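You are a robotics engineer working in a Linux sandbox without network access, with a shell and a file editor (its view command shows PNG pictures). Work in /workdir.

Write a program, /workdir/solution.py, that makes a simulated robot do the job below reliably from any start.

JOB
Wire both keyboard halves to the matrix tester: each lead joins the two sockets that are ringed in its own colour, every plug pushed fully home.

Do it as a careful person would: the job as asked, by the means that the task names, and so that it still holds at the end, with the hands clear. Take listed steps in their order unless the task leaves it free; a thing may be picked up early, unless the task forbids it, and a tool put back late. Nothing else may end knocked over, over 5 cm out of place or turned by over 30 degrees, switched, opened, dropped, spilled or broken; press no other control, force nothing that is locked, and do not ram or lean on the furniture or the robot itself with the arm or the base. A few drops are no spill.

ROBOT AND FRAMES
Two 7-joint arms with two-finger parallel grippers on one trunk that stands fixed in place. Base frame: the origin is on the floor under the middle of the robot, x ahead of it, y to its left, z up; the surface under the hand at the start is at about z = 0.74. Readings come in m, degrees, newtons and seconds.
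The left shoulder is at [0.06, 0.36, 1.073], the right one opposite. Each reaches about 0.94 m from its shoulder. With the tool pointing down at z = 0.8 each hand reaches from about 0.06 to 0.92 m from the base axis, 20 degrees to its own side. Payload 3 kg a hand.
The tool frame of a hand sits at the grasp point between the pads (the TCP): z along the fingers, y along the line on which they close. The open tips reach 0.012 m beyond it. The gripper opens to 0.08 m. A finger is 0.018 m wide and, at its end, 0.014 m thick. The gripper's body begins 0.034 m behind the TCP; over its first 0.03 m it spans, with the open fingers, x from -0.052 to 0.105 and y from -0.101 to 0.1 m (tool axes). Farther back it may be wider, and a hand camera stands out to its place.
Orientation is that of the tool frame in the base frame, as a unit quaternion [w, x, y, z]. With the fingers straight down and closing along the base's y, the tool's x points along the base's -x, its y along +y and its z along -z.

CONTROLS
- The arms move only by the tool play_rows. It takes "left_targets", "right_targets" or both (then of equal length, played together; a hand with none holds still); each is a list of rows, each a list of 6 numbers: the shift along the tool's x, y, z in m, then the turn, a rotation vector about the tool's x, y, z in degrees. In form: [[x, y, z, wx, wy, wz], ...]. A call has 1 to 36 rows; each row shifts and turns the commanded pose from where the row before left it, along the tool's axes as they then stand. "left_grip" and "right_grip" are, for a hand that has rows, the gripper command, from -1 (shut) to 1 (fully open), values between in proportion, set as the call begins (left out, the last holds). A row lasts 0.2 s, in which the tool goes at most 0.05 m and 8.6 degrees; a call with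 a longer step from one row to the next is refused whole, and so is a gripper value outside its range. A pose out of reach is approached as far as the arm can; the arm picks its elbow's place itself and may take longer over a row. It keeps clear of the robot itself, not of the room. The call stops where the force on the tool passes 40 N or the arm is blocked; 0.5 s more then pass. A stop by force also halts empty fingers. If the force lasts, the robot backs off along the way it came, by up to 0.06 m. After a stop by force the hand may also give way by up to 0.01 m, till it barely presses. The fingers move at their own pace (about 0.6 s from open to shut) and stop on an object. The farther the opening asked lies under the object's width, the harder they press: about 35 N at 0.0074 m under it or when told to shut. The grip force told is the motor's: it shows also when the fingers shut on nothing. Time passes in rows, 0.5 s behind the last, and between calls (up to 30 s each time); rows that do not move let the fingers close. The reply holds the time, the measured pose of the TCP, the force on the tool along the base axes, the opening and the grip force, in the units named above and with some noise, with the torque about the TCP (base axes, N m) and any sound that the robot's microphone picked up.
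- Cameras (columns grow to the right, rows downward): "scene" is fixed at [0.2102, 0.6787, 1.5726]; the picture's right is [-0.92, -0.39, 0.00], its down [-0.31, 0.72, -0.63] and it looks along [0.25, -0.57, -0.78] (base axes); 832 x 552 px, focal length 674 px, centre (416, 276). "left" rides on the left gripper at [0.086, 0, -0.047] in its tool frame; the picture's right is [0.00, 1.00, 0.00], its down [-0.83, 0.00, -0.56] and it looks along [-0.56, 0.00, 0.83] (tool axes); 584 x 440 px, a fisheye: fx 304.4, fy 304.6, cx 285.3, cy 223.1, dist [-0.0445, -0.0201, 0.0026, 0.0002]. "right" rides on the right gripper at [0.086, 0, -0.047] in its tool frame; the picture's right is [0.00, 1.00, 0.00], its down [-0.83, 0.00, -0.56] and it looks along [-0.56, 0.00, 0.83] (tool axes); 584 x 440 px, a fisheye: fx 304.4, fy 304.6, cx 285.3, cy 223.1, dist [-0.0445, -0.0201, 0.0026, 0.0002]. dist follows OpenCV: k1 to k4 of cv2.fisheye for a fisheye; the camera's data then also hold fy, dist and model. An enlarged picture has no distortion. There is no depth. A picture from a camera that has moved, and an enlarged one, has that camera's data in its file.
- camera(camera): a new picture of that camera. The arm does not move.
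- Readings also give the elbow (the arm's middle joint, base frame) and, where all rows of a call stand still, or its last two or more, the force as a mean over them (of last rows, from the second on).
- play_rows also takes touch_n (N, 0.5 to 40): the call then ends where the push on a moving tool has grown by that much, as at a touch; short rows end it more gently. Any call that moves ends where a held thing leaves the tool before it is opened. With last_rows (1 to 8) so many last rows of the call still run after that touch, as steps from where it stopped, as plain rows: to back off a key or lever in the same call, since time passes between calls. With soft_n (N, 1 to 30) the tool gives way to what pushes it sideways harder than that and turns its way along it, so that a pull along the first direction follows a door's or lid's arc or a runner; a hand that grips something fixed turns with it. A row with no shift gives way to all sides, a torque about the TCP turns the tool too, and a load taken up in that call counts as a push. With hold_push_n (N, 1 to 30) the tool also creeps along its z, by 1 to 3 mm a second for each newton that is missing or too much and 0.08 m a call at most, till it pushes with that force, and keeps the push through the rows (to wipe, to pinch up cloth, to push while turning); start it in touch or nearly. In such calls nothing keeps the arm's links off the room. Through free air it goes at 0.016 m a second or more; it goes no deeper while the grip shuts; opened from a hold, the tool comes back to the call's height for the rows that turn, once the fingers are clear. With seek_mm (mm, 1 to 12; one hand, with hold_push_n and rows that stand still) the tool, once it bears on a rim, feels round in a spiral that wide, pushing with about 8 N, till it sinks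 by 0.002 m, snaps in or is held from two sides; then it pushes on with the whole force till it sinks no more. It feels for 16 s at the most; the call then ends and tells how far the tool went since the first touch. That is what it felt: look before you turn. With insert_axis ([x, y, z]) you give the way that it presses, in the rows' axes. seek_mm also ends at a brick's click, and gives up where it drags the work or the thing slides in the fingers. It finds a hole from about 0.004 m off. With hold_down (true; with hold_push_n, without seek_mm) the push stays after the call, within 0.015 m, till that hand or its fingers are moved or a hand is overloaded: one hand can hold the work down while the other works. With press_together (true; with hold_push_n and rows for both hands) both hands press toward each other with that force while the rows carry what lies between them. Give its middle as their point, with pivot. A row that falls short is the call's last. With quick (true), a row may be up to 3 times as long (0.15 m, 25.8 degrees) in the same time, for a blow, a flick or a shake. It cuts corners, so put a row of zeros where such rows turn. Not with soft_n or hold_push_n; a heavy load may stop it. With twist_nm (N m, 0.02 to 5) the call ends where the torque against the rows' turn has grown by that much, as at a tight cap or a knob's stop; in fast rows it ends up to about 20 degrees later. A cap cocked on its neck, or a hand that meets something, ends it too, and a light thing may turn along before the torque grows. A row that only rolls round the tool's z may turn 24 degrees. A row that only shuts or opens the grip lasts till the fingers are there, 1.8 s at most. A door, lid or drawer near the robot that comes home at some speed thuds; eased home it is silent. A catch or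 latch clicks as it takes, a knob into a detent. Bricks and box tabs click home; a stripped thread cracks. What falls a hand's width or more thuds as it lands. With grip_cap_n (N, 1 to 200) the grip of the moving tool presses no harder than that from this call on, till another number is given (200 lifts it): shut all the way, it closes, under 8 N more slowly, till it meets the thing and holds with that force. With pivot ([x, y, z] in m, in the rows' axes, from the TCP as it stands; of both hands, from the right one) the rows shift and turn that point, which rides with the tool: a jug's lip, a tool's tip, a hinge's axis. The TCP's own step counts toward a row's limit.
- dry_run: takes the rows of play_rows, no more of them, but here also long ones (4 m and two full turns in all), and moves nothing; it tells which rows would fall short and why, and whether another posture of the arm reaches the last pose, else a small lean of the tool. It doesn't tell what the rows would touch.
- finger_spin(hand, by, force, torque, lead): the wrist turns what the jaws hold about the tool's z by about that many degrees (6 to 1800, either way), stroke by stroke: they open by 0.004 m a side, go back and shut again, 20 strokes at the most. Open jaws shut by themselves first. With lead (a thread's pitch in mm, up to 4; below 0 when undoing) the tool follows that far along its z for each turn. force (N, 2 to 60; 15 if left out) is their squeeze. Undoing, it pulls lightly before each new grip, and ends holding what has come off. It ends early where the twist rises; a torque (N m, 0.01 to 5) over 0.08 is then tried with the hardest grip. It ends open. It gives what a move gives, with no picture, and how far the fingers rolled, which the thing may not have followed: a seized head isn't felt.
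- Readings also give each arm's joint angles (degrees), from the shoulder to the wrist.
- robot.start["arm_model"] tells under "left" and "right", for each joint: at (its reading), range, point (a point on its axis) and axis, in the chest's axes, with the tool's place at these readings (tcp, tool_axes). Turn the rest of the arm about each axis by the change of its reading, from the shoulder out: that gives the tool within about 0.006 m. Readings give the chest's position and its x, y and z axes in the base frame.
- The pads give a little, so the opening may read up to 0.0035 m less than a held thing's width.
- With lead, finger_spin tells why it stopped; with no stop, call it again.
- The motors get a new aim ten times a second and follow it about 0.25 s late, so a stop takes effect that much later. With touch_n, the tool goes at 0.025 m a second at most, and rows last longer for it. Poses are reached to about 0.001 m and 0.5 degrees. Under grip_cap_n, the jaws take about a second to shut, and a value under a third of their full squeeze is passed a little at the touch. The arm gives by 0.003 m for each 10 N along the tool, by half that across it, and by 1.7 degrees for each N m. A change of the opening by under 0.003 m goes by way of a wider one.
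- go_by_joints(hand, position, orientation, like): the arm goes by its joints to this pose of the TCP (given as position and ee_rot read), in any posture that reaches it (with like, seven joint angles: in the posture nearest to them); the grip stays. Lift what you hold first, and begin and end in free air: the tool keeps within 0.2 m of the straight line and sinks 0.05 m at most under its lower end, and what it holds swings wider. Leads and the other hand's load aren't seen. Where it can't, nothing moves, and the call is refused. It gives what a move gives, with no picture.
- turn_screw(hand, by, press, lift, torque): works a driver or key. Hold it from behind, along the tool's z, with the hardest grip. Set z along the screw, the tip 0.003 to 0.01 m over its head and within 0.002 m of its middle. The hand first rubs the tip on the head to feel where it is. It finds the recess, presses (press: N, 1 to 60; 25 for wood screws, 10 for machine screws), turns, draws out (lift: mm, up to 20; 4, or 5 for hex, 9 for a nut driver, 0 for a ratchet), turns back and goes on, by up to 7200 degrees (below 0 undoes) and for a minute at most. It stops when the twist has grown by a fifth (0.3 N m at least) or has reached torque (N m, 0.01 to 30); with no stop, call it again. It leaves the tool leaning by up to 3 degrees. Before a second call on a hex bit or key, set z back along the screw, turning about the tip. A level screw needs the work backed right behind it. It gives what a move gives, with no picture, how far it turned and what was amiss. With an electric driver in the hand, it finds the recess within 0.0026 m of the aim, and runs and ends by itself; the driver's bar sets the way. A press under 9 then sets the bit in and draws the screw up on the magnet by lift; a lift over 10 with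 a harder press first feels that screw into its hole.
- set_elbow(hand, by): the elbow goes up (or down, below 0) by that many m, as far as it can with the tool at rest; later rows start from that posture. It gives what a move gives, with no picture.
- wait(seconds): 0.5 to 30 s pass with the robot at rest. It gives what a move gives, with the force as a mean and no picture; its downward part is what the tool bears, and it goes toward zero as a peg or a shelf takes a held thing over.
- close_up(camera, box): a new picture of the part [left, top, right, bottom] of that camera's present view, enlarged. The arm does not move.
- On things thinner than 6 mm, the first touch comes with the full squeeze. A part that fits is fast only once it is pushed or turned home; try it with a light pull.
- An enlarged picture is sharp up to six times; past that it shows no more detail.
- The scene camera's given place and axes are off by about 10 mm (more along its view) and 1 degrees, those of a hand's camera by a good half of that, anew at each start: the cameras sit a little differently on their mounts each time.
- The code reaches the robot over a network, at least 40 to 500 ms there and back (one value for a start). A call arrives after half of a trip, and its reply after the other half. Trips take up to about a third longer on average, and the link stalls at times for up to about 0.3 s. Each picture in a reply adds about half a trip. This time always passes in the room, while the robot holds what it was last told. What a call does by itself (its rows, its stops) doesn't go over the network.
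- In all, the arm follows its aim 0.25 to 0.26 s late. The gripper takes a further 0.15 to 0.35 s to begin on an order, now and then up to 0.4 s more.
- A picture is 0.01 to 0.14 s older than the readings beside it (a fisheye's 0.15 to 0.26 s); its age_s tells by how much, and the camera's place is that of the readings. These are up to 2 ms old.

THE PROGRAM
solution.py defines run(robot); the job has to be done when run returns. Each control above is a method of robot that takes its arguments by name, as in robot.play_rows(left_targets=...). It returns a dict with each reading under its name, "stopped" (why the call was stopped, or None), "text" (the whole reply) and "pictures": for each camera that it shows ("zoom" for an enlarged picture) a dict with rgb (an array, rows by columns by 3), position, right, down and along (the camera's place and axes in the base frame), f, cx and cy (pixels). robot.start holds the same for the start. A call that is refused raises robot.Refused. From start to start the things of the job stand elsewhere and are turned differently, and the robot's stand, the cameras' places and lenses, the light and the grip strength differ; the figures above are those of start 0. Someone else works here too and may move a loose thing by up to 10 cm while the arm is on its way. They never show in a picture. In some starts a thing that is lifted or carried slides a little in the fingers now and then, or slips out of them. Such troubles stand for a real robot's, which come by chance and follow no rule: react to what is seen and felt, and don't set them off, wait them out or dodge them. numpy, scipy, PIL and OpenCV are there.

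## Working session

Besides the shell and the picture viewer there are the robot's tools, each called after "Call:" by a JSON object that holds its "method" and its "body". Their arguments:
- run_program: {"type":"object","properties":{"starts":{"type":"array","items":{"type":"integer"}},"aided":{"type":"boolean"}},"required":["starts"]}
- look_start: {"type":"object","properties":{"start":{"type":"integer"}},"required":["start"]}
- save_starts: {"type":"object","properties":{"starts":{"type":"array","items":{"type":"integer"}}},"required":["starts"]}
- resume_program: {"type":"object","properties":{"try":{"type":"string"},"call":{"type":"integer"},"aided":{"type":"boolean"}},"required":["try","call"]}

Start 0 reads:
time_s: 0.0
left_position: [0.605, 0.1971, 1.0983]
left_ee_rot: [0.0, 0.0, 1.0, 0.0]
left_force: [0.1, -0.3, -0.1]
left_wrist_torque: [-0.03, -0.01, -0.03]
left_width: 0.0798
left_grip_force: 0.1
left_joint angles: [12.0, 2.5, 4.7, 111.4, -0.2, 66.2, 16.8]
left_elbow: [0.1516, 0.3346, 1.3851]
right_position: [0.6023, -0.3139, 1.1059]
right_ee_rot: [0.0, 0.0, 1.0, 0.0]
right_force: [0.1, -0.5, -0.4]
right_wrist_torque: [0.03, 0.06, -0.02]
right_width: 0.08
right_grip_force: 0.1
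right_joint angles: [4.1, -2.0, 0.8, 115.7, 0.0, 66.3, 4.8]
right_elbow: [0.1323, -0.3554, 1.392]
chest position: [0.0002, 0.0001, 1.0728]
chest axes: [[1.0, -0.0002, 0.0], [0.0002, 1.0, 0.0], [0.0, 0.0, 1.0]]
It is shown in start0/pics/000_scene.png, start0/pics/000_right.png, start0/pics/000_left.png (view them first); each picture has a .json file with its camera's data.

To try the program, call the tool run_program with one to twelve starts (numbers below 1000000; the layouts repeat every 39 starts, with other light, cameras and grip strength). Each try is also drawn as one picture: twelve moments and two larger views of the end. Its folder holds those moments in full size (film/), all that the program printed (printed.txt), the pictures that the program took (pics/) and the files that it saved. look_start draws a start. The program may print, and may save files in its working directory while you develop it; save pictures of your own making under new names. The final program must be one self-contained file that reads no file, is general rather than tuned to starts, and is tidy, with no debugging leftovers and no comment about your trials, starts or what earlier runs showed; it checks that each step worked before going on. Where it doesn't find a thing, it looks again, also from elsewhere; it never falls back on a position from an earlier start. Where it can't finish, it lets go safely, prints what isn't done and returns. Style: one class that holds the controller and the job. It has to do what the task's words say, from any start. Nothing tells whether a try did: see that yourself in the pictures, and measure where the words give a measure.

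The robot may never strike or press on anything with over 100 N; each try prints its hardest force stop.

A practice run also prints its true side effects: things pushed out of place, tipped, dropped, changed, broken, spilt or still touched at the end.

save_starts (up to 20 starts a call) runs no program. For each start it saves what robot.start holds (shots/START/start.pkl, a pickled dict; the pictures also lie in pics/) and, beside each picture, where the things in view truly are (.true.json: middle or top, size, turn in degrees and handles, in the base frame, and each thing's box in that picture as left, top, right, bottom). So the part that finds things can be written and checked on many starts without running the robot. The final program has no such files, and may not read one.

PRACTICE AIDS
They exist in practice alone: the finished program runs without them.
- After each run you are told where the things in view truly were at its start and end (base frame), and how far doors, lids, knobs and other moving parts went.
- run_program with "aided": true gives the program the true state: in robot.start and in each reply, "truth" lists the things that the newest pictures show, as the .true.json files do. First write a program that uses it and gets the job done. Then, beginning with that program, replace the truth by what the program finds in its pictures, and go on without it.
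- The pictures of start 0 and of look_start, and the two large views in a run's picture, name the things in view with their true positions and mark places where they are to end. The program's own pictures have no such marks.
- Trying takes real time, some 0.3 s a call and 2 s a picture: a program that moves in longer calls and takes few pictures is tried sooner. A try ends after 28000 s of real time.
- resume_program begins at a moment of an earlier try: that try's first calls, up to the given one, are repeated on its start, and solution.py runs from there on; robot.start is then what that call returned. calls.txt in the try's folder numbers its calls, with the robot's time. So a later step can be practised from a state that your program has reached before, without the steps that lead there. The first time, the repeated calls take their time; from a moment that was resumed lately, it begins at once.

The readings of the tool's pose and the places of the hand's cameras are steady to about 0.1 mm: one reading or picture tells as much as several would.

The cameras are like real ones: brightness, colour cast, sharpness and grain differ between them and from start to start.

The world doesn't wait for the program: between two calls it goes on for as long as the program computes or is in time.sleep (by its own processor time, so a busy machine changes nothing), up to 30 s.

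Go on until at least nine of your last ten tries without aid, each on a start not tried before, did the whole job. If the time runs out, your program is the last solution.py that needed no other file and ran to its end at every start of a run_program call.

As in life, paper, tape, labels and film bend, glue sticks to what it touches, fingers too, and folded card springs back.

```bash
cd /workdir; ls -laR . | head -50; nproc; free -g; python3 -c "import cv2, numpy, scipy; print(cv2.__version__, numpy.__version__, scipy.__version__)"; cat start0/pics/*.json
```

```text
.:
total 16
drwxr-xr-x  4 agent agent 4096 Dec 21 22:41 .
drwxr-xr-x 22 root  root  4096 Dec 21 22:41 ..
drwxr-xr-x  2 agent agent 4096 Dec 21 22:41 pics
drwxr-xr-x  3 agent agent 4096 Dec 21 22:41 start0

./pics:
total 8
drwxr-xr-x 2 agent agent 4096 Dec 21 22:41 .
drwxr-xr-x 4 agent agent 4096 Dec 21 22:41 ..

./start0:
total 12
drwxr-xr-x 3 agent agent 4096 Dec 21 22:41 .
drwxr-xr-x 4 agent agent 4096 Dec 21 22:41 ..
drwxr-xr-x 2 agent agent 4096 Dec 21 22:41 pics

./start0/pics:
total 1164
drwxr-xr-x 2 agent agent   4096 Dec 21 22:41 .
drwxr-xr-x 3 agent agent   4096 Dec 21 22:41 ..
-rw-r--r-- 1 agent agent    271 Jan  1  1970 000_left.json
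-rw-r--r-- 1 agent agent 307182 Jan  1  1970 000_left.png
-rw-r--r-- 1 agent agent    274 Jan  1  1970 000_right.json
-rw-r--r-- 1 agent agent 306690 Jan  1  1970 000_right.png
-rw-r--r-- 1 agent agent    197 Jan  1  1970 000_scene.json
-rw-r--r-- 1 agent agent 556994 Jan  1  1970 000_scene.png
2
               total        used        free      shared  buff/cache   available
Mem:               3           0           3           0           0           3
Swap:              0           0           0
4.12.0 2.3.5 1.16.1
{"position": [0.5199, 0.1965, 1.1452], "right": [0.0005, 1.0, -0.0], "down": [0.8273, -0.0004, 0.5618], "along": [0.5618, -0.0004, -0.8273], "f": 304.4, "cx": 285.3, "cy": 223.1, "fy": 304.6, "dist": [-0.0445, -0.0201, 0.0026, 0.0002], "model": "fisheye", "age_s": 0.203}{"position": [0.516, -0.3146, 1.1531], "right": [0.0003, 1.0, -0.0002], "down": [0.8273, -0.0001, 0.5617], "along": [0.5617, -0.0003, -0.8273], "f": 304.4, "cx": 285.3, "cy": 223.1, "fy": 304.6, "dist": [-0.0445, -0.0201, 0.0026, 0.0002], "model": "fisheye", "age_s": 0.193}{"position": [0.2102, 0.6787, 1.5726], "right": [-0.919, -0.3942, 0.0], "down": [-0.3075, 0.7169, -0.6257], "along": [0.2467, -0.575, -0.7801], "f": 674.0, "cx": 416.0, "cy": 276.0, "age_s": 0.104}
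```

View /workdir/start0/pics/000_scene.png

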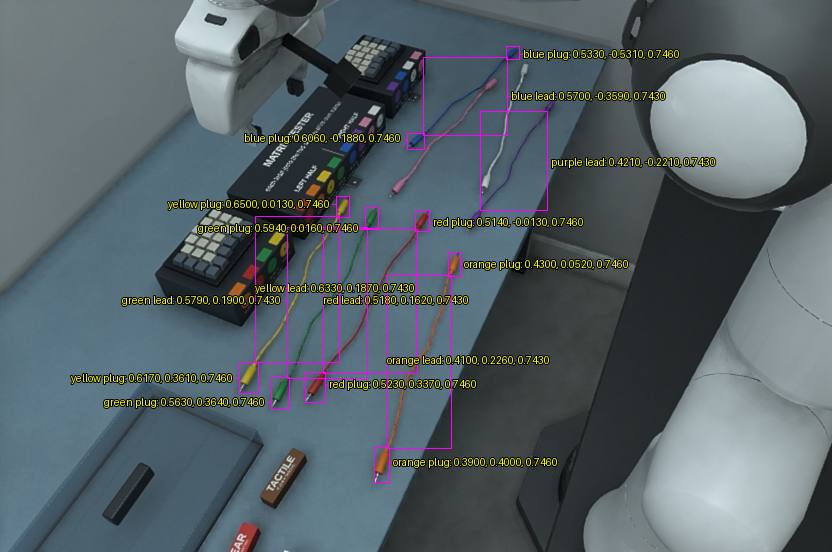

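View /workdir/start0/pics/000_right.png

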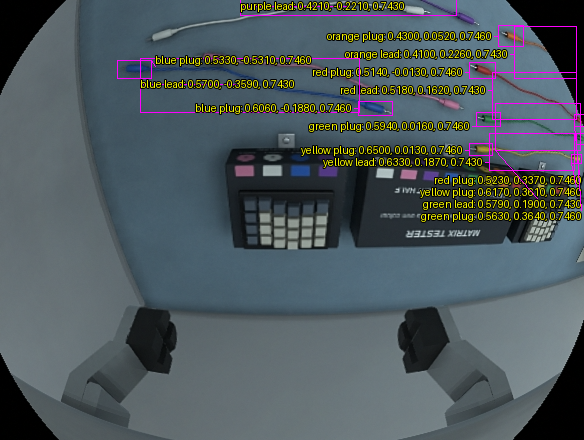

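View /workdir/start0/pics/000_left.png

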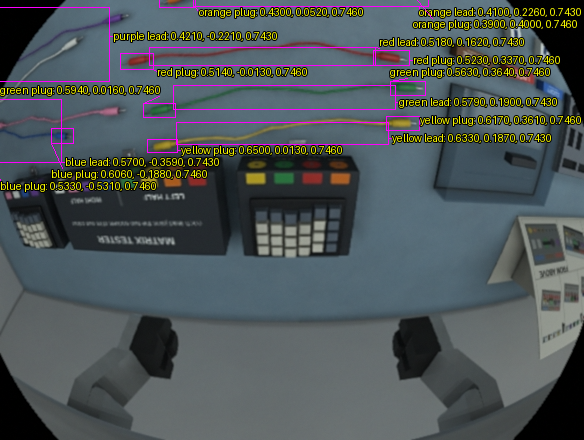

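Call:
{"method": "save_starts", "body": {"starts": [0,1,2,3,4,5,6,7,8,9,10,11,12,13,14,15,16,17,18,19]}}

```text
shots/0: start.pkl, pics/000_scene.true.json, pics/000_right.true.json, pics/000_left.true.json
shots/1: start.pkl, pics/000_scene.true.json, pics/000_right.true.json, pics/000_left.true.json
shots/2: start.pkl, pics/000_scene.true.json, pics/000_right.true.json, pics/000_left.true.json
shots/3: start.pkl, pics/000_scene.true.json, pics/000_right.true.json, pics/000_left.true.json
shots/4: start.pkl, pics/000_scene.true.json, pics/000_right.true.json, pics/000_left.true.json
shots/5: start.pkl, pics/000_scene.true.json, pics/000_right.true.json, pics/000_left.true.json
shots/6: start.pkl, pics/000_scene.true.json, pics/000_right.true.json, pics/000_left.true.json
shots/7: start.pkl, pics/000_scene.true.json, pics/000_right.true.json, pics/000_left.true.json
shots/8: start.pkl, pics/000_scene.true.json, pics/000_right.true.json, pics/000_left.true.json
shots/9: start.pkl, pics/000_scene.true.json, pics/000_right.true.json, pics/000_left.true.json
shots/10: start.pkl, pics/000_scene.true.json, pics/000_right.true.json, pics/000_left.true.json
shots/11: start.pkl, pics/000_scene.true.json, pics/000_right.true.json, pics/000_left.true.json
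shots/12: start.pkl, pics/000_scene.true.json, pics/000_right.true.json, pics/000_left.true.json
shots/13: start.pkl, pics/000_scene.true.json, pics/000_right.true.json, pics/000_left.true.json
shots/14: start.pkl, pics/000_scene.true.json, pics/000_right.true.json, pics/000_left.true.json
shots/15: start.pkl, pics/000_scene.true.json, pics/000_right.true.json, pics/000_left.true.json
shots/16: start.pkl, pics/000_scene.true.json, pics/000_right.true.json, pics/000_left.true.json
shots/17: start.pkl, pics/000_scene.true.json, pics/000_right.true.json, pics/000_left.true.json
shots/18: start.pkl, pics/000_scene.true.json, pics/000_right.true.json, pics/000_left.true.json
shots/19: start.pkl, pics/000_scene.true.json, pics/000_right.true.json, pics/000_left.true.json
```

Call:
{"method": "look_start", "body": {"start": 1}}

```text
time_s: 0.0
left_position: [0.6268, 0.268, 1.0158]
left_ee_rot: [0.0, 0.0, 1.0, 0.0]
left_force: [0.3, 0.5, 0.7]
left_wrist_torque: [0.03, 0.04, 0.01]
left_width: 0.0799
left_grip_force: 0.0
left_joint angles: [5.1, 7.7, 4.2, 117.2, -0.7, 55.1, 9.7]
left_elbow: [0.1835, 0.3411, 1.3741]
right_position: [0.6168, -0.2462, 1.1019]
right_ee_rot: [0.0, 0.0, 1.0, 0.0]
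right_force: [0.5, 1.5, 0.6]
right_wrist_torque: [-0.03, -0.01, -0.02]
right_width: 0.08
right_grip_force: 0.0
right_joint angles: [6.7, 2.3, 5.0, 111.1, -0.2, 66.6, 11.7]
right_elbow: [0.1548, -0.3417, 1.386]
chest position: [0.0, -0.0, 1.073]
chest axes: [[1.0, -0.0002, 0.0], [0.0002, 1.0, 0.0], [0.0, 0.0, 1.0]]
pictures: runs/002_start1/pics/000_scene.png, runs/002_start1/pics/000_right.png, runs/002_start1/pics/000_left.png
```

```bash
cd /workdir; ls -la shots/0 shots/0/pics runs/*; python3 -m json.tool shots/0/pics/000_scene.true.json | python3 -c "
import sys,json
d=json.load(sys.stdin)
print(type(d))
for k in (d if isinstance(d,list) else d.items()): print(k)
"
python3 -c "
import pickle
d=pickle.load(open('shots/0/start.pkl','rb'))
for k,v in d.items():
    if k!='pictures': print(k,v)
"
```

```text
runs/002_start1:
total 12
drwxr-xr-x 3 agent agent 4096 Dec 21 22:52 .
drwxr-xr-x 3 agent agent 4096 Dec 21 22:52 ..
drwxr-xr-x 2 agent agent 4096 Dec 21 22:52 pics

shots/0:
total 2868
drwxr-xr-x  3 agent agent    4096 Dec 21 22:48 .
drwxr-xr-x 22 agent agent    4096 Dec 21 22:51 ..
drwxr-xr-x  2 agent agent    4096 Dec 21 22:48 pics
-rw-r--r--  1 agent agent 2924396 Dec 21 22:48 start.pkl

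shots/0/pics:
total 1164
drwxr-xr-x 2 agent agent   4096 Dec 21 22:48 .
drwxr-xr-x 3 agent agent   4096 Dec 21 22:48 ..
-rw-r--r-- 1 agent agent    271 Jan  1  1970 000_left.json
-rw-r--r-- 1 agent agent 296875 Jan  1  1970 000_left.png
-rw-r--r-- 1 agent agent   2942 Jan  1  1970 000_left.true.json
-rw-r--r-- 1 agent agent    274 Jan  1  1970 000_right.json
-rw-r--r-- 1 agent agent 297490 Jan  1  1970 000_right.png
-rw-r--r-- 1 agent agent   2924 Jan  1  1970 000_right.true.json
-rw-r--r-- 1 agent agent    197 Jan  1  1970 000_scene.json
-rw-r--r-- 1 agent agent 557950 Jan  1  1970 000_scene.png
-rw-r--r-- 1 agent agent   2961 Jan  1  1970 000_scene.true.json
<class 'dict'>
('time_s', 0.0)
('things', [{'name': 'red lead', 'centre': [0.518, 0.162, 0.743], 'corners': [[0.514, 0.01, 0.746], [0.523, 0.314, 0.746], [0.523, 0.314, 0.746], [0.514, 0.01, 0.746]], 'top_z': 0.746, 'box': [323, 229, 417, 373]}, {'name': 'red plug', 'centre': [0.514, -0.013, 0.746], 'size': [0.012, 0.012, 0.05], 'yaw': -2.0, 'tilt': 90, 'foot_top_z': [0.74, 0.752], 'box': [415, 210, 429, 231]}, {'name': 'red plug', 'centre': [0.523, 0.337, 0.746], 'size': [0.012, 0.012, 0.05], 'yaw': -2.0, 'tilt': 90, 'foot_top_z': [0.74, 0.752], 'box': [305, 372, 325, 402]}, {'name': 'orange lead', 'centre': [0.41, 0.226, 0.743], 'corners': [[0.427, 0.075, 0.746], [0.393, 0.377, 0.746], [0.393, 0.377, 0.746], [0.427, 0.075, 0.746]], 'top_z': 0.746, 'box': [387, 275, 451, 448]}, {'name': 'orange plug', 'centre': [0.43, 0.052, 0.746], 'size': [0.012, 0.012, 0.05], 'yaw': 6.0, 'tilt': 90, 'foot_top_z': [0.74, 0.752], 'box': [448, 252, 460, 276]}, {'name': 'orange plug', 'centre': [0.39, 0.4, 0.746], 'size': [0.012, 0.012, 0.05], 'yaw': 6.0, 'tilt': 90, 'foot_top_z': [0.74, 0.752], 'box': [374, 447, 389, 483]}, {'name':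 'yellow lead', 'centre': [0.633, 0.187, 0.743], 'corners': [[0.648, 0.036, 0.746], [0.619, 0.338, 0.746], [0.619, 0.338, 0.746], [0.648, 0.036, 0.746]], 'top_z': 0.746, 'box': [255, 216, 339, 362]}, {'name': 'yellow plug', 'centre': [0.65, 0.013, 0.746], 'size': [0.012, 0.012, 0.05], 'yaw': 5.0, 'tilt': 90, 'foot_top_z': [0.74, 0.752], 'box': [336, 196, 349, 217]}, {'name': 'yellow plug', 'centre': [0.617, 0.361, 0.746], 'size': [0.012, 0.012, 0.05], 'yaw': 5.0, 'tilt': 90, 'foot_top_z': [0.74, 0.752], 'box': [239, 362, 258, 393]}, {'name': 'green lead', 'centre': [0.579, 0.19, 0.743], 'corners': [[0.592, 0.039, 0.746], [0.565, 0.341, 0.746], [0.565, 0.341, 0.746], [0.592, 0.039, 0.746]], 'top_z': 0.746, 'box': [287, 227, 367, 378]}, {'name': 'green plug', 'centre': [0.594, 0.016, 0.746], 'size': [0.012, 0.012, 0.05], 'yaw': 2.0, 'tilt': 90, 'foot_top_z': [0.74, 0.752], 'box': [365, 207, 378, 228]}, {'name': 'green plug', 'centre': [0.563, 0.364, 0.746], 'size': [0.012, 0.012, 0.05], 'yaw': 5.0, 'tilt': 90, 'foot_top_z': [0.74, 0.752], 'box': [271, 377, 289, 409]}, {'name': 'blue lead', 'centre': [0.57, -0.359, 0.743], 'corners': [[0.601, -0.211, 0.746], [0.601, -0.211, 0.746], [0.538, -0.508, 0.746], [0.538, -0.508, 0.746]], 'top_z': 0.746, 'box': [423, 57, 507, 135]}, {'name': 'blue plug', 'centre': [0.606, -0.188, 0.746], 'size': [0.012, 0.012, 0.05], 'yaw': -12.0, 'tilt': 90, 'foot_top_z': [0.74, 0.752], 'box': [407, 133, 424, 149]}, {'name': 'blue plug', 'centre': [0.533, -0.531, 0.746], 'size': [0.012, 0.012, 0.05], 'yaw': -12.0, 'tilt': 90, 'foot_top_z': [0.74, 0.752], 'box': [506, 46, 519, 59]}, {'name': 'purple lead', 'centre': [0.421, -0.221, 0.743], 'corners': [[0.433, -0.069, 0.746], [0.433, -0.069, 0.746], [0.41, -0.372, 0.746], [0.41, -0.372, 0.746]], 'top_z':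 0.746, 'box': [480, 111, 547, 210]}])
stopped None
text time_s: 0.0
left_position: [0.605, 0.1971, 1.0983]
left_ee_rot: [0.0, 0.0, 1.0, 0.0]
left_force: [0.1, -0.3, -0.1]
left_wrist_torque: [-0.03, -0.01, -0.03]
left_width: 0.0798
left_grip_force: 0.1
left_joint angles: [12.0, 2.5, 4.7, 111.4, -0.2, 66.2, 16.8]
left_elbow: [0.1516, 0.3346, 1.3851]
right_position: [0.6023, -0.3139, 1.1059]
right_ee_rot: [0.0, 0.0, 1.0, 0.0]
right_force: [0.1, -0.5, -0.4]
right_wrist_torque: [0.03, 0.06, -0.02]
right_width: 0.08
right_grip_force: 0.1
right_joint angles: [4.1, -2.0, 0.8, 115.7, 0.0, 66.3, 4.8]
right_elbow: [0.1323, -0.3554, 1.392]
chest position: [0.0002, 0.0001, 1.0728]
chest axes: [[1.0, -0.0002, 0.0], [0.0002, 1.0, 0.0], [0.0, 0.0, 1.0]]
time_s 0.0
left_position [0.605, 0.1971, 1.0983]
left_ee_rot [0.0, 0.0, 1.0, 0.0]
left_force [0.1, -0.3, -0.1]
left_wrist_torque [-0.03, -0.01, -0.03]
left_width 0.0798
left_grip_force 0.1
left_joint angles [12.0, 2.5, 4.7, 111.4, -0.2, 66.2, 16.8]
left_elbow [0.1516, 0.3346, 1.3851]
right_position [0.6023, -0.3139, 1.1059]
right_ee_rot [0.0, 0.0, 1.0, 0.0]
right_force [0.1, -0.5, -0.4]
right_wrist_torque [0.03, 0.06, -0.02]
right_width 0.08
right_grip_force 0.1
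right_joint angles [4.1, -2.0, 0.8, 115.7, 0.0, 66.3, 4.8]
right_elbow [0.1323, -0.3554, 1.392]
chest position [0.0002, 0.0001, 1.0728]
chest axes [[1.0, -0.0002, 0.0], [0.0002, 1.0, 0.0], [0.0, 0.0, 1.0]]
arm_model {'left': {'at': [12.0, 2.49, 4.7, 111.36, -0.22, 66.16, 16.78], 'range': [[-164.0, 164.0], [-99.0, 99.0], [-164.0, 164.0], [6.0, 174.0], [-164.0, 164.0], [-33.0, 179.0], [-209.0, 119.0]], 'point': [[0.06, 0.36, 0.0], [0.06, 0.36, 0.0], [0.0734, 0.3571, 0.3157], [0.1524, 0.3335, 0.3121], [0.5206, 0.2227, 0.2324], [0.5206, 0.2227, 0.2324], [0.6049, 0.1973, 0.1254]], 'axis': [[0.0, 0.0, -1.0], [0.2079, 0.9781, 0.0], [-0.0425, 0.009, -0.9991], [0.2873, 0.9578, -0.0036], [-0.8757, 0.2642, 0.4042], [0.2888, 0.9574, 0.0], [0.0, 0.0, 1.0]], 'slides': [False, False, False, False, False, False, False], 'tcp': [0.6049, 0.1973, 0.0254], 'tool_axes': [[-1.0, 0.0001, 0.0], [0.0001, 1.0, 0.0], [0.0, 0.0, -1.0]]}, 'right': {'at': [4.06, -1.97, 0.79, 115.65, 0.03, 66.32, 4.85], 'range': [[-164.0, 164.0], [-99.0, 99.0], [-164.0, 164.0], [6.0, 174.0], [-164.0, 164.0], [-33.0, 179.0], [-209.0, 119.0]], 'point': [[0.06, -0.36, 0.0], [0.06, -0.36, 0.0], [0.0491, -0.3608, 0.3158], [0.1313, -0.3538, 0.3187], [0.5147, -0.3213, 0.24], [0.5147, -0.3213, 0.24], [0.6024, -0.3138, 0.133]], 'axis': [[0.0, 0.0, 1.0], [-0.0708, 0.9975, 0.0], [-0.0344, -0.0024, 0.9994], [-0.0846, 0.9964, -0.0005], [0.9125, 0.0773, -0.4016], [-0.0844, 0.9964, 0.0], [0.0, 0.0, -1.0]], 'slides': [False, False, False, False, False, False, False], 'tcp': [0.6024, -0.3138, 0.033], 'tool_axes': [[-1.0, 0.0001, 0.0], [0.0001, 1.0, 0.0], [0.0, 0.0, -1.0]]}}
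```

View /workdir/runs/002_start1/pics/000_scene.png

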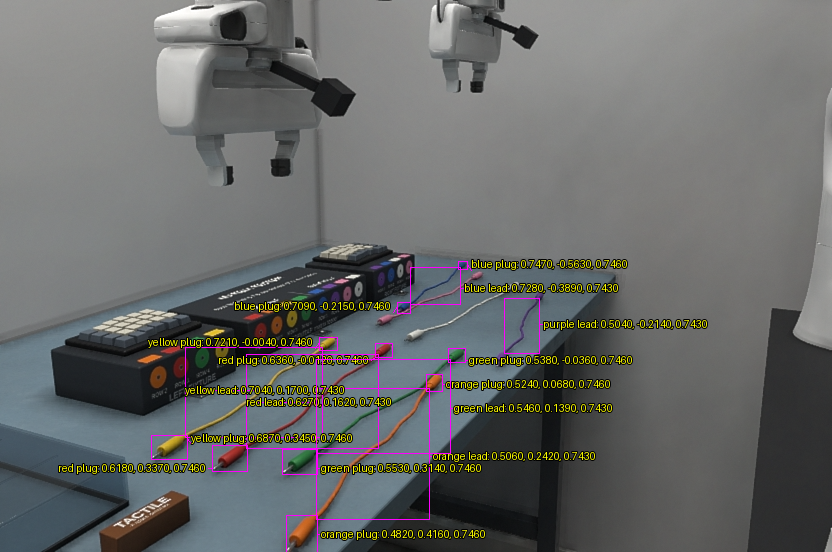

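```bash
cd /workdir; mkdir -p view; cat > mont.py <<'E'
import sys, cv2, numpy as np
def mont(files, out, cols=2, scale=1.0):
    ims=[cv2.imread(f) if isinstance(f,str) else f for f in files]
    h=max(i.shape[0] for i in ims); w=max(i.shape[1] for i in ims)
    rows=(len(ims)+cols-1)//cols
    M=np.zeros((rows*h,cols*w,3),np.uint8)
    for k,i in enumerate(ims):
        M[k//cols*h:k//cols*h+i.shape[0],k%cols*w:k%cols*w+i.shape[1]]=i
    if scale!=1: M=cv2.resize(M,None,fx=scale,fy=scale,interpolation=cv2.INTER_AREA if scale<1 else cv2.INTER_CUBIC)
    cv2.imwrite(out,M)
if __name__=='__main__':
    mont(sys.argv[4:],sys.argv[1],int(sys.argv[2]),float(sys.argv[3]))
E
python3 mont.py view/a.png 3 0.8 shots/{0,1,2,3,4,5,6,7,8}/pics/000_scene.png
python3 mont.py view/b.png 3 0.8 shots/{9,10,11,12,13,14,15,16,17}/pics/000_scene.png
python3 - <<'E'
import json,glob
for s in range(20):
    names={}
    for c in ['scene','left','right']:
        for t in json.load(open(f'shots/{s}/pics/000_{c}.true.json'))['things']:
            names[(t['name'],tuple(t['centre']))]=t
    print(s,len(names),sorted(set(n[0] for n in names if 'lead' not in n[0])))
    j=json.load(open(f'shots/{s}/pics/000_scene.json')); print('   ',j['position'],j['along'],j['f'])
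E
```

```text
0 16 ['blue plug', 'green plug', 'orange plug', 'red plug', 'yellow plug']
    [0.2102, 0.6787, 1.5726] [0.2467, -0.575, -0.7801] 674.0
1 16 ['blue plug', 'green plug', 'orange plug', 'red plug', 'yellow plug']
    [0.156, 0.873, 1.0821] [0.4166, -0.8814, -0.2225] 758.3
2 16 ['blue plug', 'green plug', 'orange plug', 'red plug', 'yellow plug']
    [0.0948, 0.8089, 1.306] [0.3988, -0.7683, -0.5007] 758.3
3 16 ['blue plug', 'green plug', 'orange plug', 'red plug', 'yellow plug']
    [0.2045, 0.9726, 1.1011] [0.1454, -0.9415, -0.3041] 758.3
4 16 ['blue plug', 'green plug', 'orange plug', 'red plug', 'yellow plug']
    [0.1411, 0.8857, 1.1457] [0.3536, -0.8811, -0.3139] 738.8
5 16 ['blue plug', 'green plug', 'orange plug', 'red plug', 'yellow plug']
    [0.0633, 0.8902, 1.0824] [0.5069, -0.8305, -0.231] 758.3
6 16 ['blue plug', 'green plug', 'orange plug', 'red plug', 'yellow plug']
    [0.145, 0.8958, 1.2131] [0.3129, -0.8664, -0.3892] 743.0
7 16 ['blue plug', 'green plug', 'orange plug', 'red plug', 'yellow plug']
    [0.1455, 0.8589, 1.2097] [0.4101, -0.8192, -0.4008] 758.3
8 16 ['blue plug', 'green plug', 'orange plug', 'red plug', 'yellow plug']
    [0.3064, 0.8531, 1.2057] [0.2557, -0.8847, -0.3897] 758.3
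9 16 ['blue plug', 'green plug', 'orange plug', 'red plug', 'yellow plug']
    [0.1623, 0.8269, 1.1724] [0.3847, -0.8484, -0.3637] 758.3
10 16 ['blue plug', 'green plug', 'orange plug', 'red plug', 'yellow plug']
    [0.2686, 0.9021, 1.1883] [0.117, -0.9232, -0.3661] 712.3
11 16 ['blue plug', 'green plug', 'orange plug', 'red plug', 'yellow plug']
    [0.1987, 0.7488, 1.332] [0.3729, -0.7856, -0.4938] 709.5
12 16 ['blue plug', 'green plug', 'orange plug', 'red plug', 'yellow plug']
    [0.8668, 0.6515, 1.5356] [-0.4565, -0.5347, -0.7111] 644.9
13 16 ['blue plug', 'green plug', 'orange plug', 'red plug', 'yellow plug']
    [0.2522, 0.752, 1.318] [0.3303, -0.7861, -0.5224] 741.5
14 16 ['blue plug', 'green plug', 'orange plug', 'red plug', 'yellow plug']
    [0.1955, 0.8293, 1.2774] [0.3557, -0.8142, -0.459] 758.3
15 16 ['blue plug', 'green plug', 'orange plug', 'red plug', 'yellow plug']
    [0.1969, 0.8454, 1.2577] [0.2487, -0.839, -0.4839] 717.7
16 16 ['blue plug', 'green plug', 'orange plug', 'red plug', 'yellow plug']
    [0.1373, 0.7522, 1.1231] [0.4772, -0.8259, -0.3003] 758.3
17 16 ['blue plug', 'green plug', 'orange plug', 'red plug', 'yellow plug']
    [0.7413, 0.6187, 1.6323] [-0.2894, -0.485, -0.8252] 563.7
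18 16 ['blue plug', 'green plug', 'orange plug', 'red plug', 'yellow plug']
    [0.8467, 1.011, 1.7817] [-0.2976, -0.6396, -0.7087] 758.3
19 16 ['blue plug', 'green plug', 'orange plug', 'red plug', 'yellow plug']
    [0.4392, 0.9364, 1.1248] [0.0134, -0.945, -0.3268] 662.4
```

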